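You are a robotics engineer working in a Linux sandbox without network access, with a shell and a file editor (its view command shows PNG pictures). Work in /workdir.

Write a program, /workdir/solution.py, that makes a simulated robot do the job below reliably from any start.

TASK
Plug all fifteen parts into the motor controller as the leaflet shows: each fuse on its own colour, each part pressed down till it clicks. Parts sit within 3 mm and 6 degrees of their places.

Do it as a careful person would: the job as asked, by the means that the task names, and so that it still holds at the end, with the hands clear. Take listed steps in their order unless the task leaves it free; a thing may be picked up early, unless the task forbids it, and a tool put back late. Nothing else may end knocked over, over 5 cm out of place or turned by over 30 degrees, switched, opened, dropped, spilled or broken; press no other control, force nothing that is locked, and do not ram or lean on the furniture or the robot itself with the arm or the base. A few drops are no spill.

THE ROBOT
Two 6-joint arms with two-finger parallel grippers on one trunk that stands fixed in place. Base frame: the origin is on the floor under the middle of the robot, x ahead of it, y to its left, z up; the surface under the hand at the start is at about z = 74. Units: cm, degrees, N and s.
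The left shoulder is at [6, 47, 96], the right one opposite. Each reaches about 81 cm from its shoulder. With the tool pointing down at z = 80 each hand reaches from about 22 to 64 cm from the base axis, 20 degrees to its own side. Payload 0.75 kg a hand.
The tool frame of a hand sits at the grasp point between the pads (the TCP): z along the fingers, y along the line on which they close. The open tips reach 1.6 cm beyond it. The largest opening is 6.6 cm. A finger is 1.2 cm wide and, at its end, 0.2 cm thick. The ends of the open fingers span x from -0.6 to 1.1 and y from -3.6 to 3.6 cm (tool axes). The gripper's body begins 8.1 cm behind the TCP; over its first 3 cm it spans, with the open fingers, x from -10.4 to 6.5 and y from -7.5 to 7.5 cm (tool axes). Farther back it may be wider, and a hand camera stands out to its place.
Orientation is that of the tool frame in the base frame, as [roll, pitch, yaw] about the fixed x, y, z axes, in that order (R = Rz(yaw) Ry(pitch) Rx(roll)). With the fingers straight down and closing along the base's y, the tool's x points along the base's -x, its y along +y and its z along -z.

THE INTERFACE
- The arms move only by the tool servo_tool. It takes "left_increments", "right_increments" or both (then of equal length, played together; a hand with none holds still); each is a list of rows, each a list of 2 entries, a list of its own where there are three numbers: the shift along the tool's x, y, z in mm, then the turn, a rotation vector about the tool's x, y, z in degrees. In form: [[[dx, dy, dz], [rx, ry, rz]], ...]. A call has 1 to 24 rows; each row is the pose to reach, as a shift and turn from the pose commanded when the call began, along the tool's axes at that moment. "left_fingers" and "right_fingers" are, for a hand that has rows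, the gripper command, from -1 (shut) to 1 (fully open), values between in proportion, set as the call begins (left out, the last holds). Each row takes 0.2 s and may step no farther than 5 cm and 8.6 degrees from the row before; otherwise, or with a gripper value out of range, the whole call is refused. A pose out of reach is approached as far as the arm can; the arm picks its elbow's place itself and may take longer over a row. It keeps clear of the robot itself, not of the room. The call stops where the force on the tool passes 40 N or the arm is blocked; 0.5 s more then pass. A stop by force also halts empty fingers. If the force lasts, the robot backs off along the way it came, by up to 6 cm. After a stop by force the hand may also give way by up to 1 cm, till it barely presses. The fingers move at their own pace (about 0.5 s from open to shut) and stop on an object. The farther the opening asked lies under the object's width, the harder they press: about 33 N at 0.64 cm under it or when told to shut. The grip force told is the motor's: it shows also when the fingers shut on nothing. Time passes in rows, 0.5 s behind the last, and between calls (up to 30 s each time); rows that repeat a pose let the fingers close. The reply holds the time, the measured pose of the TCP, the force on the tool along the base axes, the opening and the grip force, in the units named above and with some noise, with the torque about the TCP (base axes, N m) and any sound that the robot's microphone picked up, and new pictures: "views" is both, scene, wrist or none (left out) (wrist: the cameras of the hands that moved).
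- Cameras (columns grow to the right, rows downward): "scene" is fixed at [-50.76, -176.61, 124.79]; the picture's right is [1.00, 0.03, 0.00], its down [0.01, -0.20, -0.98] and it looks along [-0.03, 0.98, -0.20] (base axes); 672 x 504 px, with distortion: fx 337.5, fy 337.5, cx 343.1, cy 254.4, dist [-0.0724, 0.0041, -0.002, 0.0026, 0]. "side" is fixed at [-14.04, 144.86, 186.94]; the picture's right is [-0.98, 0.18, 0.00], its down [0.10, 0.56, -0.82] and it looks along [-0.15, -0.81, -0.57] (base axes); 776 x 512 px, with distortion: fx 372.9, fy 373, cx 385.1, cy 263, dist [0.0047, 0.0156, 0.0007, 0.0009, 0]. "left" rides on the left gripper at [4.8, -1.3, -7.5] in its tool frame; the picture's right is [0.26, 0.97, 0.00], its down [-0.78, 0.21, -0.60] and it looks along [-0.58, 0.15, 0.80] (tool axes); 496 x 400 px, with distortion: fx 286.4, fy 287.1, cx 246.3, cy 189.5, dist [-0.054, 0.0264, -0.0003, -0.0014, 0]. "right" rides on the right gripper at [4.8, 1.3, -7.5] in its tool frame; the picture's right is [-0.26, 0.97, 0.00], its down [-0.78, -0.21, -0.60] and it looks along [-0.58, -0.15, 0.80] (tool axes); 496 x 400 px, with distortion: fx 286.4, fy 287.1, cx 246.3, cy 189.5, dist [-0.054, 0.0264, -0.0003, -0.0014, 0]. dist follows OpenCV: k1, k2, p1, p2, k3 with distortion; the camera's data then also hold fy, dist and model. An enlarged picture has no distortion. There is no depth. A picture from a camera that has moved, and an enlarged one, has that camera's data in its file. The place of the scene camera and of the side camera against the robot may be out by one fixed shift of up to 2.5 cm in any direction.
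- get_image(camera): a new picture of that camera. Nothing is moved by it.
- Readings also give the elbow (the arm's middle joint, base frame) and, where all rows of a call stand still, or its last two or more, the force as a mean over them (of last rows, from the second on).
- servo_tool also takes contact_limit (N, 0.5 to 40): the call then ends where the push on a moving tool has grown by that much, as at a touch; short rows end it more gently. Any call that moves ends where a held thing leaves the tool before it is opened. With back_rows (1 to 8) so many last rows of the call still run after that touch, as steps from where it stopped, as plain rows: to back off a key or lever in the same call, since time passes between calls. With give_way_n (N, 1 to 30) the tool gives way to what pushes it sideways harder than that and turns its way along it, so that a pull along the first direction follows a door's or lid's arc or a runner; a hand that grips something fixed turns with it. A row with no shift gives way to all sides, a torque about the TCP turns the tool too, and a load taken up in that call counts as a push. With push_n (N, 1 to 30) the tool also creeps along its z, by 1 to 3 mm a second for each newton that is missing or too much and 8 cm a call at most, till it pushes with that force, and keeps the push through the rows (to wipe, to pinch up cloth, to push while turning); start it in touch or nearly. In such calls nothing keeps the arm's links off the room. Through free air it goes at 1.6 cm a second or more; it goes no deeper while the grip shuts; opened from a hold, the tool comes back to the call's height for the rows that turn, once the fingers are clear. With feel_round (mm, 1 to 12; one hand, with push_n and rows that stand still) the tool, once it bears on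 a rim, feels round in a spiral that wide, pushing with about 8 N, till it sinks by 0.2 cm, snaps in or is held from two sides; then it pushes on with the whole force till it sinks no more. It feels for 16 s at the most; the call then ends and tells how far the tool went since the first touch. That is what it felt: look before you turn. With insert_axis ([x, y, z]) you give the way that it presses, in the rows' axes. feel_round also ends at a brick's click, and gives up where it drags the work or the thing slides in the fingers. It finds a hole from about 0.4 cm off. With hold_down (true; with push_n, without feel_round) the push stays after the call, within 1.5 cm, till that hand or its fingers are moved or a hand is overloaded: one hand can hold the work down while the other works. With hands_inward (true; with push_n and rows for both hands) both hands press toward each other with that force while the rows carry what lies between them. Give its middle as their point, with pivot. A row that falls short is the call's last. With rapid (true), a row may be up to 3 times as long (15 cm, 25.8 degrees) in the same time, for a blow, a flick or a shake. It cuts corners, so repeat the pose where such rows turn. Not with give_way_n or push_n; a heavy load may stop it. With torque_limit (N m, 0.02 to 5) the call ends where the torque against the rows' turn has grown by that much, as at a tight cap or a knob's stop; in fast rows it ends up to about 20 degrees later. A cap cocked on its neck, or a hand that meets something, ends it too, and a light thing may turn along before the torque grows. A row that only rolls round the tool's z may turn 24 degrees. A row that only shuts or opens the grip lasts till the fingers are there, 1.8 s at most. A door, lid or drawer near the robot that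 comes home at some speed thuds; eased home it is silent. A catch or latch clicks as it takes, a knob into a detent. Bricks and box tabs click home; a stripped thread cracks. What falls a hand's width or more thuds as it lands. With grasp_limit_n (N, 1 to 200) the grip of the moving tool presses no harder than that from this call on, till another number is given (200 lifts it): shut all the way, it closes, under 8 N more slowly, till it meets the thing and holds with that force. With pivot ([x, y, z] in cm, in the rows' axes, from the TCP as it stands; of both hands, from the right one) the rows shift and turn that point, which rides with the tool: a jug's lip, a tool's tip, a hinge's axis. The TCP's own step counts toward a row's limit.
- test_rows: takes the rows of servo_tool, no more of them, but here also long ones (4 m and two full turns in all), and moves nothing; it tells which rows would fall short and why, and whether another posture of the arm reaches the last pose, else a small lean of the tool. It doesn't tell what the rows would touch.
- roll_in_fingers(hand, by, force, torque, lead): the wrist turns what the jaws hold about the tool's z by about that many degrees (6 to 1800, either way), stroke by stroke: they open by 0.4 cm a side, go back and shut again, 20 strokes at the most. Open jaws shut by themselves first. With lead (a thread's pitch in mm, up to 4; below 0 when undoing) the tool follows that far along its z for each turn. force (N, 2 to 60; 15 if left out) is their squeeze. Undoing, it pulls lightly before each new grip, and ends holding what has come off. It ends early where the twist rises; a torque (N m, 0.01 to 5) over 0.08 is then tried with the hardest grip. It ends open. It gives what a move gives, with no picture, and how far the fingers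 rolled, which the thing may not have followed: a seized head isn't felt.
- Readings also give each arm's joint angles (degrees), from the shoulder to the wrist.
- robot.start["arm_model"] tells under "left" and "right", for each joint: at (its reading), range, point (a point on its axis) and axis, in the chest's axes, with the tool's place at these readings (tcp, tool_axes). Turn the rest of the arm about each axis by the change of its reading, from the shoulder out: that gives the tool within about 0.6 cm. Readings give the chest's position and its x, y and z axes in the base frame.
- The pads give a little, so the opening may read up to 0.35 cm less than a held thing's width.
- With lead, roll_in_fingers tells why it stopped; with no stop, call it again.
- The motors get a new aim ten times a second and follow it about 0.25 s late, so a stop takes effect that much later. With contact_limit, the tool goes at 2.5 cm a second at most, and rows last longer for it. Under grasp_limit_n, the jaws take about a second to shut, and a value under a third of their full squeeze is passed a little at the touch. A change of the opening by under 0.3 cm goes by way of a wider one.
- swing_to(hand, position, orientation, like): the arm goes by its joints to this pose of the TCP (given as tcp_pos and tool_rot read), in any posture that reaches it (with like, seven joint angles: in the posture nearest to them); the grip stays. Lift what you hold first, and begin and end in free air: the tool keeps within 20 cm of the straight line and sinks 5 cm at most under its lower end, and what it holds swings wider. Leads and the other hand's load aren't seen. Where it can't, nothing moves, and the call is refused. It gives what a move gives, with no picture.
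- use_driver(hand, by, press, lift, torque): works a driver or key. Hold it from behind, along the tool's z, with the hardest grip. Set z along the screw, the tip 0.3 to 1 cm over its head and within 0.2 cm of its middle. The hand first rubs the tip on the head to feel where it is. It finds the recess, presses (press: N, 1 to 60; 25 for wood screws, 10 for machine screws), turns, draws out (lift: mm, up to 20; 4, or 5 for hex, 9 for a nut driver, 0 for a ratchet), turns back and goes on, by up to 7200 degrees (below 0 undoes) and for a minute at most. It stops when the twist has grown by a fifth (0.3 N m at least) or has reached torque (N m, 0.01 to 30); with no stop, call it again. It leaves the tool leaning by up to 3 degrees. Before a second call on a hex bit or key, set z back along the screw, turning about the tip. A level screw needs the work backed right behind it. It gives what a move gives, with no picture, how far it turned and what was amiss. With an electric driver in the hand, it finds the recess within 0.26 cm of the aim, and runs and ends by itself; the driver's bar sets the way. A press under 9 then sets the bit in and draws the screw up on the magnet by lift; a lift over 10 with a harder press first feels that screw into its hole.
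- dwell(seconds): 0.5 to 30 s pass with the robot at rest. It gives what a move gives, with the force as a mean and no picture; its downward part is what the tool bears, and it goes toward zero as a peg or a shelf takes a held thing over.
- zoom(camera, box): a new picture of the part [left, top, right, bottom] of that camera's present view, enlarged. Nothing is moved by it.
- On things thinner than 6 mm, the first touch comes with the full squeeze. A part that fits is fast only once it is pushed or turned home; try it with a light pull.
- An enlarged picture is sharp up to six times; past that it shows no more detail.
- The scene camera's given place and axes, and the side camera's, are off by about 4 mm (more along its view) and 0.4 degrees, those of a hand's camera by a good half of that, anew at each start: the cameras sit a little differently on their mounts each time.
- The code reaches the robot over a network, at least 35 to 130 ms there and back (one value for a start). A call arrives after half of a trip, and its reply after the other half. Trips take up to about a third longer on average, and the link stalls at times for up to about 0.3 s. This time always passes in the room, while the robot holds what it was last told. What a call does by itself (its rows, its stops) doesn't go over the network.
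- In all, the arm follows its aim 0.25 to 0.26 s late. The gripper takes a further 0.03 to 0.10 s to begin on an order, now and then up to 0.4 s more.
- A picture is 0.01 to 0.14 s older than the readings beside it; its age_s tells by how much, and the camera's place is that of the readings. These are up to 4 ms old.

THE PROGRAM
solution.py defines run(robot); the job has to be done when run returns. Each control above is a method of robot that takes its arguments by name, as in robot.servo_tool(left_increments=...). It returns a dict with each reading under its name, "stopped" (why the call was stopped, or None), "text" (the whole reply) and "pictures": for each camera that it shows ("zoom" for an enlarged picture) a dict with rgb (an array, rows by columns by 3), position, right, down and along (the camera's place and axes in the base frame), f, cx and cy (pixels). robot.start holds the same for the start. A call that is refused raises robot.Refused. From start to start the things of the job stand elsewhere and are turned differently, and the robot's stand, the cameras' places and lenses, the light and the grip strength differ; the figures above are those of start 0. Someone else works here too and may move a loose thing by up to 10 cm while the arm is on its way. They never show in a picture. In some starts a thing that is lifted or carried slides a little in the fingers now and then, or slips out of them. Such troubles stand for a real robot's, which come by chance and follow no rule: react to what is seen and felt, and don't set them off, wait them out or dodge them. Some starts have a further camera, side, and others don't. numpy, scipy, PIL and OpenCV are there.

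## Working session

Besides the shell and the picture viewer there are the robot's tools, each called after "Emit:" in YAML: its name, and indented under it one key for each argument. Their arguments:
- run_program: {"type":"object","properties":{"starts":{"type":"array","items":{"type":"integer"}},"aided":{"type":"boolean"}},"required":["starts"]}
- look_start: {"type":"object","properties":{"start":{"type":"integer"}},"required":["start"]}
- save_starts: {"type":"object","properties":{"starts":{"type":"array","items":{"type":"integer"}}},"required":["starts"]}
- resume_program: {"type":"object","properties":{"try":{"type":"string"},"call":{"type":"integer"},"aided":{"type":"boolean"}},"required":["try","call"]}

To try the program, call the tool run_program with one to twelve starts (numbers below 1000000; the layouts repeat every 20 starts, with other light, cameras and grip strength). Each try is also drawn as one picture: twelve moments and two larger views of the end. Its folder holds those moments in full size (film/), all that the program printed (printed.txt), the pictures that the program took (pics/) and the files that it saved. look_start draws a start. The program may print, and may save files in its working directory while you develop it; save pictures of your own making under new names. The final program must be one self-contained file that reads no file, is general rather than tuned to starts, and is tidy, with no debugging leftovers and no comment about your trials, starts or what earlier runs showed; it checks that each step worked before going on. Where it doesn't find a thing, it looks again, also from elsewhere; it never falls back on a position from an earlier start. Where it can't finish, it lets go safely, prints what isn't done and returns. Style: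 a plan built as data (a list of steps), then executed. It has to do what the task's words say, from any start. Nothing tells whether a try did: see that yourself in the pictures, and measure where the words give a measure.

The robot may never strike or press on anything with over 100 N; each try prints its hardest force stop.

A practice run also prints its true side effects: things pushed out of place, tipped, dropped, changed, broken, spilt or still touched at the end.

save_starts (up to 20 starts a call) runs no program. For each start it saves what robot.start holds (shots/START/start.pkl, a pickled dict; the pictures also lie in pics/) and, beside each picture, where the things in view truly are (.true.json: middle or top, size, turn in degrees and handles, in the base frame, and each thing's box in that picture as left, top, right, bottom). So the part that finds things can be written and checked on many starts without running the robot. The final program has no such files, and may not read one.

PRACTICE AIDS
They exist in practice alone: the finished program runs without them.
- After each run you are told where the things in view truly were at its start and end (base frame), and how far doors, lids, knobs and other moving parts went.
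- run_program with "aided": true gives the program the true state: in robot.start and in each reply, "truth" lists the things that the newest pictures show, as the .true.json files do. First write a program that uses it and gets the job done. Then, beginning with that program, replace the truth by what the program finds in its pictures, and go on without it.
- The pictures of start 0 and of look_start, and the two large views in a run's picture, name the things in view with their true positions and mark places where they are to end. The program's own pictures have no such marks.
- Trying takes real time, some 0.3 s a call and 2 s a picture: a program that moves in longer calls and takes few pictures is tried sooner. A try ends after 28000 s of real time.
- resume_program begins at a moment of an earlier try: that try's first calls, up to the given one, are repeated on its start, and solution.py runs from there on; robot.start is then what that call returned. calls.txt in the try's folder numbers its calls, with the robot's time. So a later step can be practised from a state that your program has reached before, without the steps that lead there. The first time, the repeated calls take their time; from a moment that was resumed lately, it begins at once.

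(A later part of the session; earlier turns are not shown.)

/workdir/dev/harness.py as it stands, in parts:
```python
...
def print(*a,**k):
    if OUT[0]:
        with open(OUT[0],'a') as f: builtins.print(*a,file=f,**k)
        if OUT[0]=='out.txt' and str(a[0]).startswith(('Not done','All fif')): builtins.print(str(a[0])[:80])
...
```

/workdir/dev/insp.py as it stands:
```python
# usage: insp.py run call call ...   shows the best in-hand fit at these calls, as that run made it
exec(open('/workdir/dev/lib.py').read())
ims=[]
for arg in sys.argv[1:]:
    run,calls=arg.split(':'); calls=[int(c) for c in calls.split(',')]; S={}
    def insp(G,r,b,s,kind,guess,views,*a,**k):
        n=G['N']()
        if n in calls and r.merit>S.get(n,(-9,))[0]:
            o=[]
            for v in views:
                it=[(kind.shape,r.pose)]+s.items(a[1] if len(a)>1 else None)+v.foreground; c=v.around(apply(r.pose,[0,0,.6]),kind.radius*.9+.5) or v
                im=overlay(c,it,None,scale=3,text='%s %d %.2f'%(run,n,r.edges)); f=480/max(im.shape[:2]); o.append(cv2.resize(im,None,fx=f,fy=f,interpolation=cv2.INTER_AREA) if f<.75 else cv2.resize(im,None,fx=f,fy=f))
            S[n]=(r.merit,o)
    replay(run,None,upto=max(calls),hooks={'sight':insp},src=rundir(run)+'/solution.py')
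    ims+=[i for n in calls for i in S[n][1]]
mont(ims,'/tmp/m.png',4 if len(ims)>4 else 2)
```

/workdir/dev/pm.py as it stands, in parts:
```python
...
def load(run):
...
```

```bash
cd /workdir && cat > dev/log.sh <<'E'
#!/bin/bash
# log.sh run/start from to [pattern]
d=/workdir/runs/${1%/*}_start${1#*/}
awk -v a=$2 -v b=$3 '{n=($1=="#")?$2:$1; if(n+0>0) c=n+0} c>=a&&c<=b' $d/out.txt | grep -E "${4:-==|seen|press|slide|move|#|While|released|entered}" | sed -E 's/ +/ /g; s/\[ /[/g; s/ \]/]/g; s/np.float64//; s/ held .*//; s/\{\} //' | cut -c1-170
E
chmod +x dev/log.sh; dev/log.sh 025/18 356 394 | uniq | head -36; dev/log.sh 025/17 445 462; dev/log.sh 025/17 505 542 "seen|press|#"
```

```text
356 released [0.5 0. 0.8 -0.4 -3.9 -0.3]
356 == DRIVER 2 t 413 l 0 35 [1. 22.] -> seat [0. 0. 0.] c2
357 move r [-11.75 -25.65 10.05] miss [0.25 0.35 0.05 0.05 -0.05 -0.12] F [11.3, 4.6, -3.5] op 6.58 0.0
358 move l [0.83 22.12 4.01] miss [0.02 -0.02 0.13 -0.11 0.19 -0.09] F [2.4, -1.5, 3.7] op 3.68 0.0
360 move l [0.86 22.16 2.16] miss [0.09 0.01 0.12 -0.11 -0.06 0.01] F [3.1, -2.0, 4.1] op 3.68 0.0
362 move l [0.89 22.11 1.53] miss [0.12 -0.04 0.29 0.06 0.09 0.01] F [0.9, -1.3, 6.2] op 3.68 0.6
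363 press l 1.5 {'opening': 0, 'grasp_limit_n': 200} went [0.02 0.16 -0.03 0.35 0.09 -0.14] F [-3.2, 3.1, -0.3] op 2.0 26.6
364 move l [0.99 22.28 2.87] miss [0.08 0.01 0.27 0.22 -0.14 -0.08] F [7.1, -4.7, -8.3] op 2.0 26.6
365 move l [-0.01 4.99 4.56] miss [-0.19 -0. -0.36 0.65 0.62 -0.12] F [-7.6, 8.0, 3.9] op 2.0 25.8
366 move r [-4.28 -8.35 8.67] miss [-0.01 0.11 -0.1 -0.29 0.25 0.2] F [-13.1, -8.2, 0.3] op 6.58 0.0
369 > seen mm [-0.4 -1.7 12.] rot [-8.3 -1.6 -0.1] slip [-1.2 -1.4 -1.8 7.2 -2.3 -5.2]
370 move l [0.17 4.82 3.79] miss [0.01 -0.03 -0.06 -0.17 0.12 -0.16] F [-18.4, 21.0, 3.5] op 2.0 25.6
372 > seen mm [-1.4 -0.2 5.] rot [0.1 0. 0.2] slip [-0.1 0.1 0. -0.4 -0.1 -0.1]
373 move l [0.22 4.76 3.14] miss [-0.01 -0.03 -0.05 0.4 0.13 0.] F [1.0, -4.0, 6.0] op 2.0 25.8
374 slide l [0. 0. 0.] went [0.01 -0.04 -0.01 0.37 0.03 -0.24] F [-16.1, 19.1, 7.9] op 2.0 25.9
376 > seen mm [0.1 0. -1.7] rot [0.7 -1.4 -0.4] slip [-0.2 -0. 0.2 0.1 -1.5 -0.2]
376 entered True mm [0.1 0. -1.7] rot [0.7 -1.4 -0.4]
377 press l 10 went [-0.01 -0.01 -0. 0.14 0.11 0.] F [-3.6, 4.7, 2.6] op 2.0 26.6
379 > seen mm [0.1 0. -1.6] rot [0.8 -1.7 -0.5] slip [-0.1 0. -0. -0. -0.4 0.1]
380 press l 17 went [0.02 0. 0. 0.04 0.24 0.14] F [-15.9, 18.7, 3.6] op 2.0 26.0
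382 > seen mm [0.2 0.1 -1.6] rot [0.9 -1.8 -0.4] slip [-0.1 -0. 0. -0.1 -0.3 0.1]
383 press l 21 went [0.04 -0.03 0.34 -0.38 0.29 0.37] F [-15.4, 19.1, 1.9] op 2.0 25.5
385 > seen mm [0.5 -0.1 1.7] rot [0.9 -1.5 0.2] slip [0. 0.1 -0.1 -0.4 0.1 -0.1]
386 press l 25 went [-0.19 -0.05 -0.08 -0.27 0.64 0.1] F [-2.9, 2.8, -1.0] op 2.0 26.2
388 > seen mm [-0.5 -1.9 0.9] rot [0.6 -1. 0.4] slip [0. 0. -0. -0.1 -0.1 -0.1]
389 press l 28 went [-0.08 0.11 0.06 0.04 0.63 0.21] F [-10.3, 14.7, 0.2] op 2.0 25.3
391 > seen mm [-2. -1.7 1.3] rot [0.8 -0.4 0.8] slip [-0.2 0.1 0.6 -0.2 -0.1 -0.1]
392 press l 0 went [0.07 -0.08 0.26 -0.13 -0.18 -0.06] F [-4.0, 4.9, -1.7] op 2.0 26.2
While trying to plug a driver into DRIVER 2: the left hand cannot reach there
393 move l [0.22 4.52 5.8] miss [0.13 -0.12 0.58 -0.45 -0.47 -0.13] F [5.1, -4.9, -7.5] op 2.0 26.2
While trying to plug a driver into DRIVER 2: the left hand cannot reach there
While trying to take the hands clear: the left hand cannot reach there
445 released [0.6 0.1 1. -0.8 -4. -0.6]
445 == DRIVER 2 t 500 l 0 40 [1. 22.] -> seat [0. 0. 0.] c3
446 move r [-11.9 -26.11 9.95] miss [0.1 -0.11 -0.05 0.04 -0.23 0.05] F [10.5, 6.0, -3.6] op 6.59 0.1
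447 move l [0.74 21.93 4.03] miss [0.08 -0.22 0.16 -0.33 -0.06 -0.36] F [-1.9, 0.4, 4.2] op 3.67 0.1
449 move l [0.65 22.07 1.94] miss [-0.04 -0.05 -0.08 0.07 0.2 -0.27] F [1.6, -2.3, 4.1] op 3.67 0.1
451 move l [0.8 22.09 1.51] miss [0.09 -0.07 0.28 0.1 -0.16 -0.15] F [-3.1, 0.3, 7.5] op 3.67 0.3
452 press l 1.5 {'opening': 0, 'grasp_limit_n': 200} went [0.11 0.24 -0.01 0.47 -0.01 -0.16] F [-2.0, 3.2, 2.0] op 2.02 23.4
453 move l [1.04 22.23 3.05] miss [0.13 -0.1 0.45 0.07 -0.48 -0.12] F [8.4, -4.1, -9.7] op 1.98 24.2
454 move l [-0.14 5.12 4.59] miss [-0.23 0.13 -0.34 0.51 0.38 -0.1] F [-6.6, 7.1, 4.1] op 1.98 24.2
455 move r [-4.57 -8.83 8.64] miss [-0.29 0.07 -0.16 -0.03 -0.19 0.2] F [-13.9, -9.0, 1.6] op 6.59 0.0
While trying to plug a driver into DRIVER 2: the driver sits wrongly in the fingers
459 move l [0.22 5.05 6.56] miss [0.28 -0.09 0.57 -0.16 -0.5 0.14] F [3.7, -3.0, -8.0] op 1.98 23.9
460 move l [0.21 5.03 7.78] miss [-0.01 -0.02 0.11 -0.03 -0.09 -0.17] F [2.3, -1.9, -6.5] op 1.98 24.8
462 press r -2 {'opening': 7.59} went [0. 0.01 0.01 0.01 -0.01 0.01] F [8.9, 6.5, -1.9] op 6.59 0.1
505 press l 1.5 {'opening': 0, 'grasp_limit_n': 200} went [-0.04 0. -0.06 0.01 -0.05 -0.08] F [-1.3, 1.3, 0.9] op 1.98 24.1
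511 > seen mm [-1.4 1.4 13.7] rot [2.4 0.4 -0.] slip [-0.7 0.5 -0.8 -1.6 -0. 1.6]
514 > seen mm [-0.5 -0.5 6.7] rot [0.3 -0.4 -0.3] slip [-0.1 0. 0. -0. -0.3 0.2]
518 > seen mm [0.7 -0.4 -0.2] rot [-0.3 -0.8 0.3] slip [-0.2 0. 0.1 -0.2 -0.7 -0.1]
521 > seen mm [0.3 0.1 -2.9] rot [-0.3 -1.3 -0.2] slip [-0.1 -0. 0.1 0. -0.3 -0.1]
522 press l 10 went [0.01 -0. -0. -0.06 -0.05 0.1] F [-1.0, 0.4, 2.7] op 1.98 23.8
524 > seen mm [0.4 0.1 -2.9] rot [-0.4 -1.4 -0.2] slip [-0. -0. 0. 0.1 -0.1 0.]
525 press l 17 went [-0.02 0.02 -0.25 -0.05 0.08 0.25] F [2.3, -0.9, 1.1] op 2.02 23.5
527 > seen mm [-0.1 0.3 -5.6] rot [-0.3 -1.3 0.] slip [0.1 -0. -0.1 -0.1 -0. -0.]
528 press l 21 went [-0. -0.01 -0.01 0.07 -0.05 -0.07] F [0.5, 0.0, 3.7] op 2.02 23.8
530 > seen mm [-0.1 0.3 -5.6] rot [-0.3 -1.5 0.1] slip [0. 0. 0. -0. -0.1 -0.1]
531 press l 25 went [-0.01 0. 0. 0.12 0.05 -0.04] F [1.6, -1.0, 3.4] op 2.02 24.1
533 > seen mm [-0.1 0.4 -5.6] rot [-0.2 -1.5 0.1] slip [-0. 0. 0.1 -0.1 -0.1 -0.]
534 press l 28 went [0.01 -0.01 -0.01 0.14 0.19 -0.03] F [-3.3, 3.0, 2.9] op 2.02 24.0
536 > seen mm [-0.2 0.3 -5.6] rot [-0. -1.4 0.] slip [0. -0. -0.1 -0. -0. 0.]
537 press l 31 went [0.01 -0.01 0. 0.18 0.14 -0.1] F [0.9, -2.7, 2.1] op 2.02 24.1
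539 > seen mm [-0.1 0.4 -5.7] rot [0.2 -1.2 0.1] slip [-0. 0. 0. -0.1 -0. -0.1]
540 press l 0 went [-0. 0. 0.01 -0.14 0.27 0.12] F [1.4, -4.8, -1.5] op 2.02 23.9
 # 542 servo_tool t 614.3 | stopped in row 4 (left hand): the force on the tool passed its limit at 40 N (the readings are from after the stop); the commanded pose is now
```

```bash
cd /workdir && dev/log.sh 025/19 301 320 "seen|press|While"; dev/log.sh 025/20 368 404 "seen|press|While";  dev/log.sh 025/18 157 179 "seen|press|While|rel"
```

```text
308 press l 1.5 {'opening': 0, 'grasp_limit_n': 200} went [0.08 0.21 0.02 0.24 0.04 -0.21] F [-0.2, 1.0, 0.1] op 1.99 32.6
While trying to plug a driver into DRIVER 1: the driver sits wrongly in the fingers
318 press r -2 {'opening': 7.59} went [0.02 0.05 0.15 0.1 0.06 0.05] F [-4.2, -3.6, -2.5] op 6.59 0.0
375 press l 1.5 {'opening': 0, 'grasp_limit_n': 200} went [0.1 0.12 -0.01 0.26 -0. -0.27] F [-2.8, 3.0, 0.2] op 1.98 33.0
While trying to plug a driver into DRIVER 2: the driver sits wrongly in the fingers
385 press r -2 {'opening': 7.59} went [0.04 0.08 0.25 -0.05 0.08 -0.05] F [-6.0, -5.1, -3.7] op 6.59 0.1
396 > seen mm [-2.1 2.8 12.5] rot [-6.9 -5.4 1.4] slip [-3.5 0.8 -2.6 5.5 -5.8 -5.5]
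399 > seen mm [-0.1 -1.8 4.8] rot [-9.3 3.3 0.3] slip [0.8 -3.4 -0.5 8.3 2.6 -4.7]
While trying to plug a driver into DRIVER 2: the left hand cannot reach there
403 press r -2 {'opening': 7.59} went [0.04 0.03 0.1 0.04 0.05 -0.02] F [-7.2, -3.3, -2.7] op 6.59 0.1
159 > seen mm [-2.3 1.5 4.2] rot [-0.3 -0.3 -0.1] slip [0.1 -0.1 0. 0.3 -0.2 -0.3]
163 > seen mm [0.2 0.8 0.2] rot [-0.1 0.3 -0.2] slip [0.2 -0.1 -0.1 -0. 0.5 0.]
166 > seen mm [-0.1 0.3 -1.2] rot [-0.4 -0. -0.1] slip [-0.1 -0.2 -0.1 0.3 -0. -0.3]
167 press r 10 went [-0.03 -0. -0.03 -0.17 0.24 -0.02] F [-8.3, -9.2, 5.3] op 2.3 25.6
169 > seen mm [-0.3 0.3 -1.3] rot [-0.4 -0.4 -0.1] slip [-0.2 -0.1 0.1 0.1 -0.7 -0.1]
170 press r 17 went [-0.02 -0.04 -0.27 -0.39 0.19 0.05] F [6.7, 9.4, -0.9] op 2.3 26.3
172 > seen mm [-0.9 -0.2 -3.5] rot [-1.1 -1. -0.1] slip [-0.1 -0.3 0. 0.4 -0.6 -0.4]
173 press r 21 went [-0.1 -0.09 -0.32 -0.14 0.15 -0.11] F [8.1, 10.0, -1.7] op 2.3 25.8
174 press r -2 went [-0.01 0.02 -0.01 0.01 -0.19 0.09] F [10.6, 12.3, -9.0] op 2.3 25.6
175 press r -2 {'grasp_limit_n': 1} went [0.01 0.03 0.02 -0.05 -0.02 0.24] F [0.1, -0.4, -4.1] op 2.37 2.2
176 press r -2 {'opening': 3.97} went [-0.04 0.08 0.05 -0.08 -0.13 0.21] F [-3.8, -4.2, -2.4] op 3.98 0.1
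179 released [0.9 -0.3 1.7 -0.6 -7.5 0.5]
```

```bash
cd /workdir && for f in runs/0*/solution.py; do d=$(dirname $f); b=$(grep -A8 '^DRIVER = ' $f | grep -o "body=([^)]*), floor=[0-9.]*" | head -1); echo "${d:5:3} $b"; done | uniq; grep -hE -A22 "==.*(driver|DRIVER)" runs/01[0-9]*/out.txt | grep -E "==|'opening': 0|did not|Trouble" | sed -E 's/ +/ /g' | cut -c1-170 | head -20; python3 dev/insp.py 025/17:458,539 025/19:314 025/18:179 2>&1 | tail -3
```

```text
003 
004 
005 
006 
007 
008 
009 
010 
011 
012 
013 body=(1.53, 2.08, 1.04, 1.2), floor=0.72
014 body=(1.53, 2.08, 1.04, 1.2), floor=0.72
015 body=(1.53, 2.08, 1.04, 1.2), floor=0.72
016 body=(1.53, 2.08, 1.04, 1.2), floor=0.72
017 body=(1.53, 2.08, 1.04, 1.2), floor=0.72
018 body=(1.53, 2.08, 1.04, 1.2), floor=0.72
019 body=(1.53, 2.08, 1.04, 1.2), floor=0.72
020 body=(1.53, 2.08, 1.04, 1.2), floor=0.72
021 body=(1.53, 2.08, 1.04, 1.2), floor=0.72
022 
023 
024 body=(1.53, 2.08, 1.04, 1.2), floor=0.72
025 body=(1.53, 2.08, 1.04, 1.2), floor=0.72
30 == DRIVER 1 t 42.1 left 0 25 [ 1.07 21.51 -1.11] -> [0.4 9.2 0.1] 0
36 press l 1.5 {'opening': 0} went [ 0.03 0.14 -0.02 0.34 0.04 -0.15] F [-9.9, 7.1, 1.7] op 1.97 32.9
== driver
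87 press l 1.5 {'opening': 0} went [ 0.02 0.02 0.03 -0.18 0.15 0.27] F [0.1, 0.1, -0.4] op 2.0 22.9
== driver
 raise Trouble(f"the {kind.name} is not where it was")
<run_path>.Trouble: the driver is not where it was
== driver
91 press l 1.5 {'opening': 0} went [ 0.07 0.18 0.01 -0. 0.11 -0.1 ] F [-0.8, 0.8, -0.2] op 1.98 30.6
30 == DRIVER 1 t 41.7 left 0 25 [ 0.96 27.42 -1.16] -> [0.2 9.2 0.06] 0
36 press l 1.5 {'opening': 0} went [ 0.03 0.03 0.06 0.24 -0.01 0.22] F [-8.0, 4.1, 0.5] op 1.99 33.3
59 == DRIVER 3 t 74.6 left 0 25 [ 0.99 22.13 -1.17] -> [-11. 0. -1.42] -90
67 press l 1.5 {'opening': 0} went [ 0.06 0.11 0.02 -0.13 0.02 0.3 ] F [6.5, -3.3, -0.7] op 1.99 32.4
81 == DRIVER 3 t 104.1 left 0 45 [-10.95 -0.13 -1.44] -> [0.2 0.8 0.06] 0
88 press l 1.5 {'opening': 0} went [-0.01 0.04 -0.09 0.02 0.14 0.11] F [9.8, -6.6, 0.7] op 1.97 32.9
025/17 end
025/19 end
025/18 end
```

View /tmp/m.png

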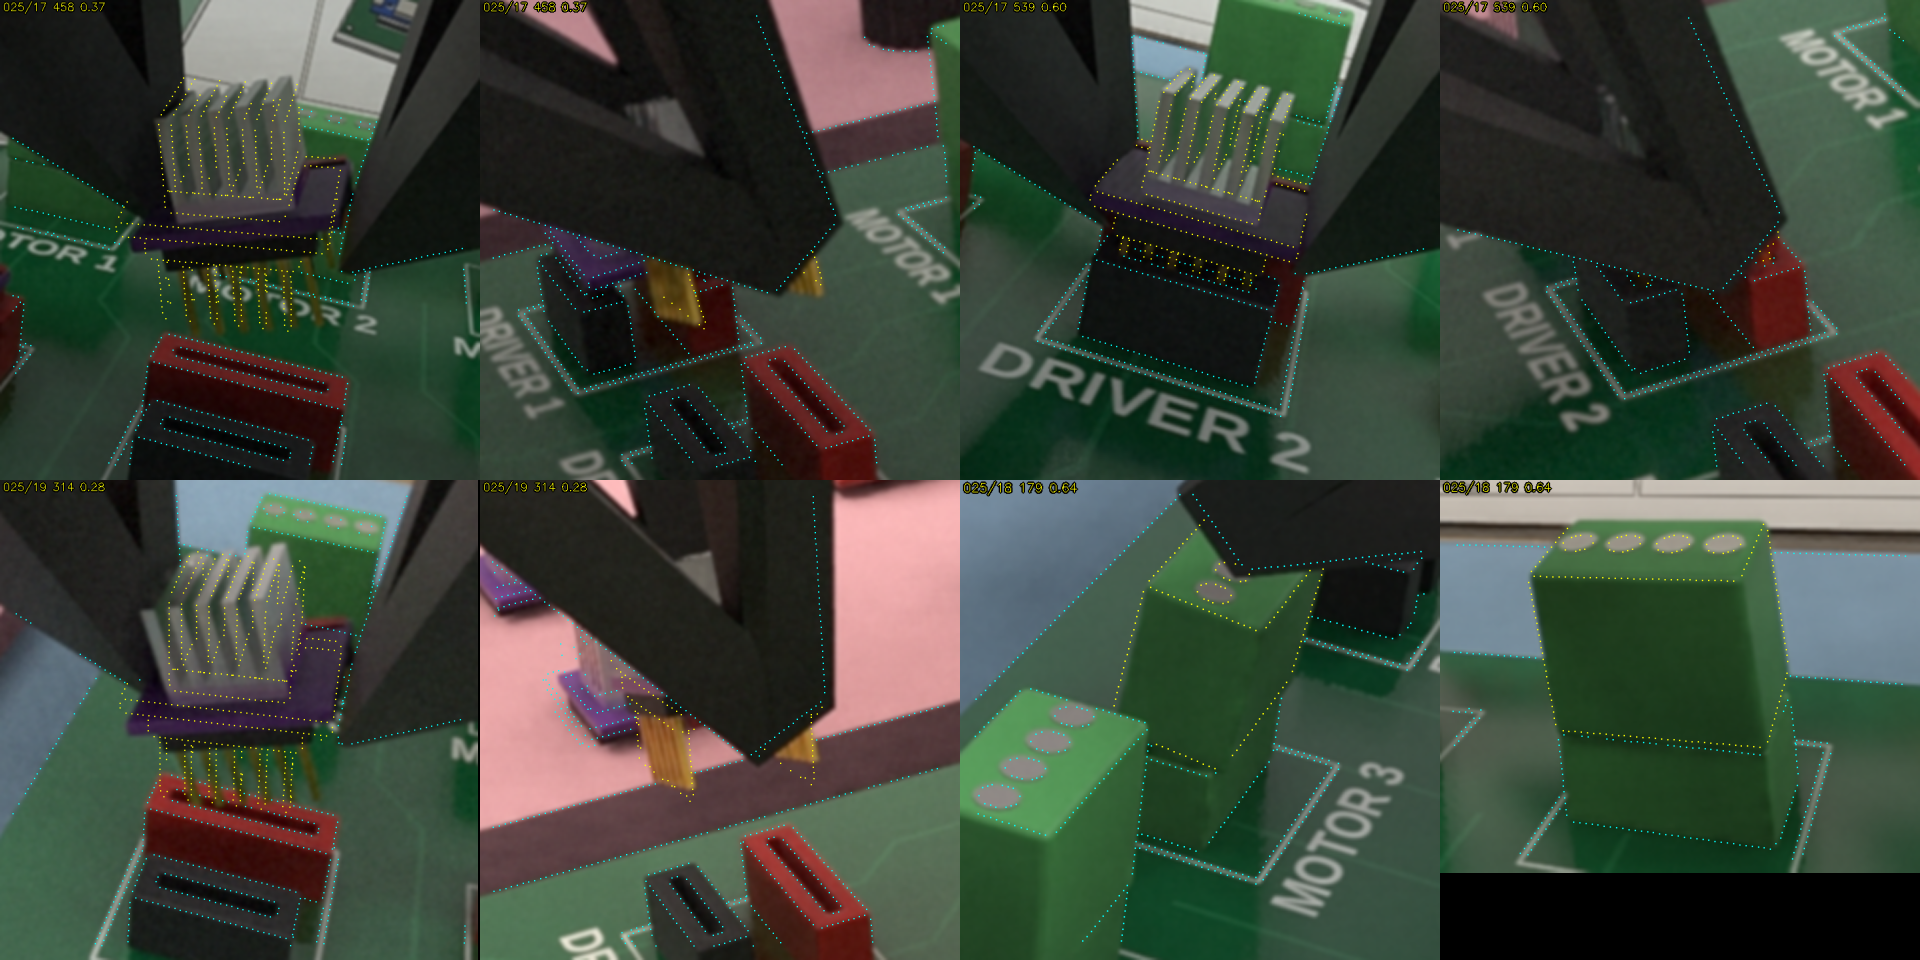

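```bash
cd /workdir && dev/log.sh 025/17 196 226 "seen|press|While|slide|move r" | cut -c1-130; echo; dev/log.sh 025/20 219 256 "seen|slide|enter|move r" | cut -c1-130; dev/log.sh 025/17 37 43 | cut -c1-130; python3 - <<'E'
import pickle
L,N=pickle.load(open('/workdir/runs/025_start18/log.pkl','rb'))
for i in (365,370,373,383,393): print(i,L[i][2]['left_joint angles'])
E
```

```text
196 press r 1.5 {'opening': 0, 'grasp_limit_n': 200} went [0.01 -0. -0.01 -0.07 -0.19 0.22] F [-0.2, 0.5, -0.1] op 2.27 24.1
197 move r [-10.88 -0.19 2.86] miss [0.11 0.09 0.33 0.31 0.01 -0.22] F [11.8, 10.2, -9.3] op 2.27 23.9
198 move r [5.15 0.35 4.69] miss [-0.12 -0.26 -0.38 -0.67 0.7 -0.14] F [-14.5, -15.2, 4.7] op 2.27 24.0
202 > seen mm [-3.1 -0.8 10.8] rot [-1.7 -0.2 -0.2] slip [-0.3 -0.4 -1.7 0.8 0.4 -0.5]
203 move r [5.21 0.49 4.09] miss [-0.02 -0.06 0.01 -0.14 0.13 0.15] F [2.4, 2.1, 3.3] op 2.16 24.4
205 > seen mm [-2.3 -0.1 5.2] rot [-0.8 1. -18.9] slip [0.3 0.1 -0.2 13.7 0.9 13.4]
206 move r [5.37 0.47 3.49] miss [0.02 -0.04 0.06 -0.05 -0.21 -0.07] F [18.8, 14.9, -6.4] op 2.09 23.4
207 slide r [0. 0. 0.] went [-0. -0.01 -0.01 -0.01 0.01 -0.] F [-5.7, -4.4, 5.5] op 2.05 24.1
209 > seen mm [-1.3 -0.9 -0.2] rot [0.2 0.7 -1.4] slip [0.5 -0.1 -0.3 0.3 0.3 1.5]
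210 slide r [0.06 0.21 0.] went [0.04 0.1 -0.06 -0.19 -0.07 0.18] F [-19.5, -14.7, 7.6] op 2.05 24.2
212 > seen mm [-0.8 -0.3 -0.7] rot [0.1 0.9 -2.] slip [0.1 0.1 -0.1 0.4 0.1 0.7]
213 slide r [0.07 0.12 0.] went [0.04 0.18 0. -0.04 -0.1 0.01] F [-16.6, -13.5, 6.7] op 1.91 24.0
215 > seen mm [-0.6 0.3 -0.8] rot [-0.2 1.2 -8.7] slip [0.8 -0.1 -0.8 4.8 0.4 4.6]
216 press r 10 went [-0.04 -0.01 0.02 -0.4 0.12 0.11] F [-10.1, -7.4, 4.6] op 1.84 22.9
218 > seen mm [-0.4 0.2 -0.5] rot [1.1 -0.8 -11.] slip [-0.4 -0.3 0.2 2.2 -2.5 1.3]
219 press r 0 went [0.02 -0.07 0.02 -0.19 0.13 -0.09] F [-7.6, -5.7, -1.8] op 1.12 24.3
220 move r [5.62 0.69 4.53] miss [0.18 0.05 0.6 0.29 -0.46 -0.08] F [20.6, 15.1, -9.9] op 1.12 24.2
221 move r [5.55 0.38 4.24] miss [0.16 -0.28 0.16 -0.3 -0.34 -0.18] F [-19.8, -13.2, 3.5] op 1.12 24.1
223 > seen mm [-1.6 -3.2 8.1] rot [2.3 -1.1 -30.4] slip [-1. 0.3 -0.6 20.7 -2.7 21.9]
While trying to plug a terminal plug into MOTOR 3: the right hand cannot reach there
224 press l -2 {'opening': 7.59} went [-0.01 -0. -0. 0.01 0.04 -0.02] F [-8.4, 3.2, -2.3] op 6.59 0.0

220 > seen mm [-1. -1. 10.2] rot [-0.6 -0.1 -0.8] slip [-0. -0.2 0.7 0.6 0.2 0.3]
221 move r [5.08 -4.52 5.09] miss [-0.02 -0.04 -0.15 -0.23 0.1 -0.14] F [17.5, 19.7, -8.9] op 2.57 32.9
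223 > seen mm [-2.1 -0.7 4.2] rot [-0.4 -0.2 -0.4] slip [-0.1 -0. -0.1 0.2 -0.2 0.1]
224 move r [5.26 -4.18 4.76] miss [0.07 0.25 0.18 0.09 0.13 -0.11] F [-13.9, -15.0, 4.7] op 2.57 32.6
225 slide r [0. 0. 0.] went [0.03 0.04 -0.07 -0.15 0.01 0.08] F [-11.6, -13.7, 6.9] op 2.57 33.3
227 > seen mm [1.9 2. -0.] rot [-0.3 -0. 0.] slip [-0. 0. -0.2 0.1 -0.2 -0.2]
228 slide r [-0.04 -0.33 0.] went [-0.01 -0. -0.01 0.09 -0.41 0.1] F [12.2, 14.3, 4.4] op 2.57 32.7
230 > seen mm [2.1 1.9 -0.1] rot [-0.3 -0.5 0.2] slip [-0. -0. -0. -0. -0. -0.1]
231 slide r [-0.07 -0.33 0.] went [-0. 0. -0. -0.13 -0.4 0.13] F [9.9, 13.6, 5.8] op 2.57 32.9
233 > seen mm [2.2 1.7 -0.] rot [-0.3 -0.9 0.3] slip [-0. 0. -0. 0. -0. 0.]
234 slide r [-0.08 -0.33 0.] went [-0. -0.01 -0. -0.03 -0.32 0.1] F [11.2, 13.7, 4.9] op 2.57 32.9
236 > seen mm [2.2 1.6 -0.] rot [-0.4 -1.1 0.4] slip [0. -0. -0. 0. 0.1 -0.]
237 slide r [-0.1 -0.31 0.] went [-0.04 -0.02 0.01 0.09 -0.48 0.01] F [12.7, 14.4, 4.0] op 2.57 33.7
239 > seen mm [2.2 1.5 0.] rot [-0.3 -1.5 0.5] slip [0. 0. -0. -0.1 0. -0.1]
239 entered False mm [2.2 1.5 0.] rot [-0.3 -1.5 0.5]
241 move r [5.35 -4.19 5.54] miss [0.13 0.01 0.48 -0.16 -0.14 -0.13] F [10.1, 10.7, -9.8] op 2.57 32.9
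242 move r [5.14 -4.5 5.01] miss [-0.01 0.01 -0.21 -0.34 -0.03 0.26] F [17.7, 20.5, -9.3] op 2.57 33.1
244 > seen mm [-2.4 -0.7 3.2] rot [-0.4 0. -0.3] slip [0.1 -0.1 0. 0.3 0.1 0.2]
245 move r [5.43 -4.11 4.97] miss [0.21 0.33 0.4 0.43 -0.62 0.2] F [1.8, 2.6, 3.1] op 2.57 32.8
245 entered False mm [3.6 1.4 3.] rot [0.4 -0.6 0.2]
247 move r [5.7 -3.96 5.76] miss [0.25 0.17 0.69 0.15 -0.36 -0.11] F [-1.7, -3.0, -4.8] op 2.57 33.3
248 move r [5.12 -4.56 5.09] miss [-0.02 -0.07 -0.13 -0.27 0.15 -0.22] F [18.3, 19.7, -9.2] op 2.57 32.6
250 > seen mm [-2. -0. 4.4] rot [-0.1 0.3 0.] slip [0. 0. 0. -0.2 0.1 -0.1]
251 move r [5.25 -4.38 4.76] miss [0.05 0.06 0.19 0.15 0.04 -0.13] F [-12.8, -13.6, 5.3] op 2.57 33.1
252 slide r [0. 0. 0.] went [0.02 -0.04 -0.07 0.03 -0.02 -0.15] F [-1.0, -1.1, 4.5] op 2.57 33.7
254 > seen mm [0.2 -0.1 -0.1] rot [0.1 -0.1 -0.] slip [-0. 0. -0. -0.1 -0.2 -0.2]
255 slide r [-0.08 0.01 0.] went [-0.03 0.02 -0.09 0.03 -0. -0.05] F [-0.1, -1.5, 6.3] op 2.57 33.6
37 move r [8.16 -16.81 1.56] miss [0.09 0.01 0.35 -0.05 -0.36 0.15] F [-17.0, -11.0, 8.1] op 3.67 0.1
38 press r 1.5 {'opening': 0, 'grasp_limit_n': 200} went [0.02 0.01 0.01 0.07 0.07 0.03] F [8.9, 5.8, -0.7] op 2.02 23.6
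39 move r [8.11 -16.83 1.63] miss [-0.07 -0.03 -1.04 0.04 0.45 0.09] F [21.6, 13.2, -21.1] op 2.02 24.0
 # 40 servo_tool t 57.9 | stopped in row 4 (right hand): the force on the tool passed its limit at 40 N (the readings are from aft
While trying to plug a terminal plug into MOTOR 1: stopped in row 4 (right hand): the force on the tool passed its limit at 40 N (
41 press l -2 {'opening': 7.59} went [-0.02 -0. -0.01 0.04 0.1 -0.02] F [-4.5, 0.9, -1.4] op 6.59 0.1
42 move l [-12.33 26.06 10.2] miss [-0.16 0.04 -0.05 0.18 0.43 -0.18] F [-4.8, 2.3, 1.0] op 6.59 0.1
365 [48.6, 58.7, 0.0, 48.9, -32.8, 55.3, 65.8]
370 [49.7, 68.0, 0.0, 31.3, -32.7, 69.6, 58.2]
373 [49.7, 69.3, 0.0, 29.8, -32.7, 69.8, 57.8]
383 [49.6, 71.0, 0.0, 25.7, -31.7, 72.4, 56.2]
393 [49.5, 69.3, 0.0, 24.4, -30.2, 74.8, 54.6]
```

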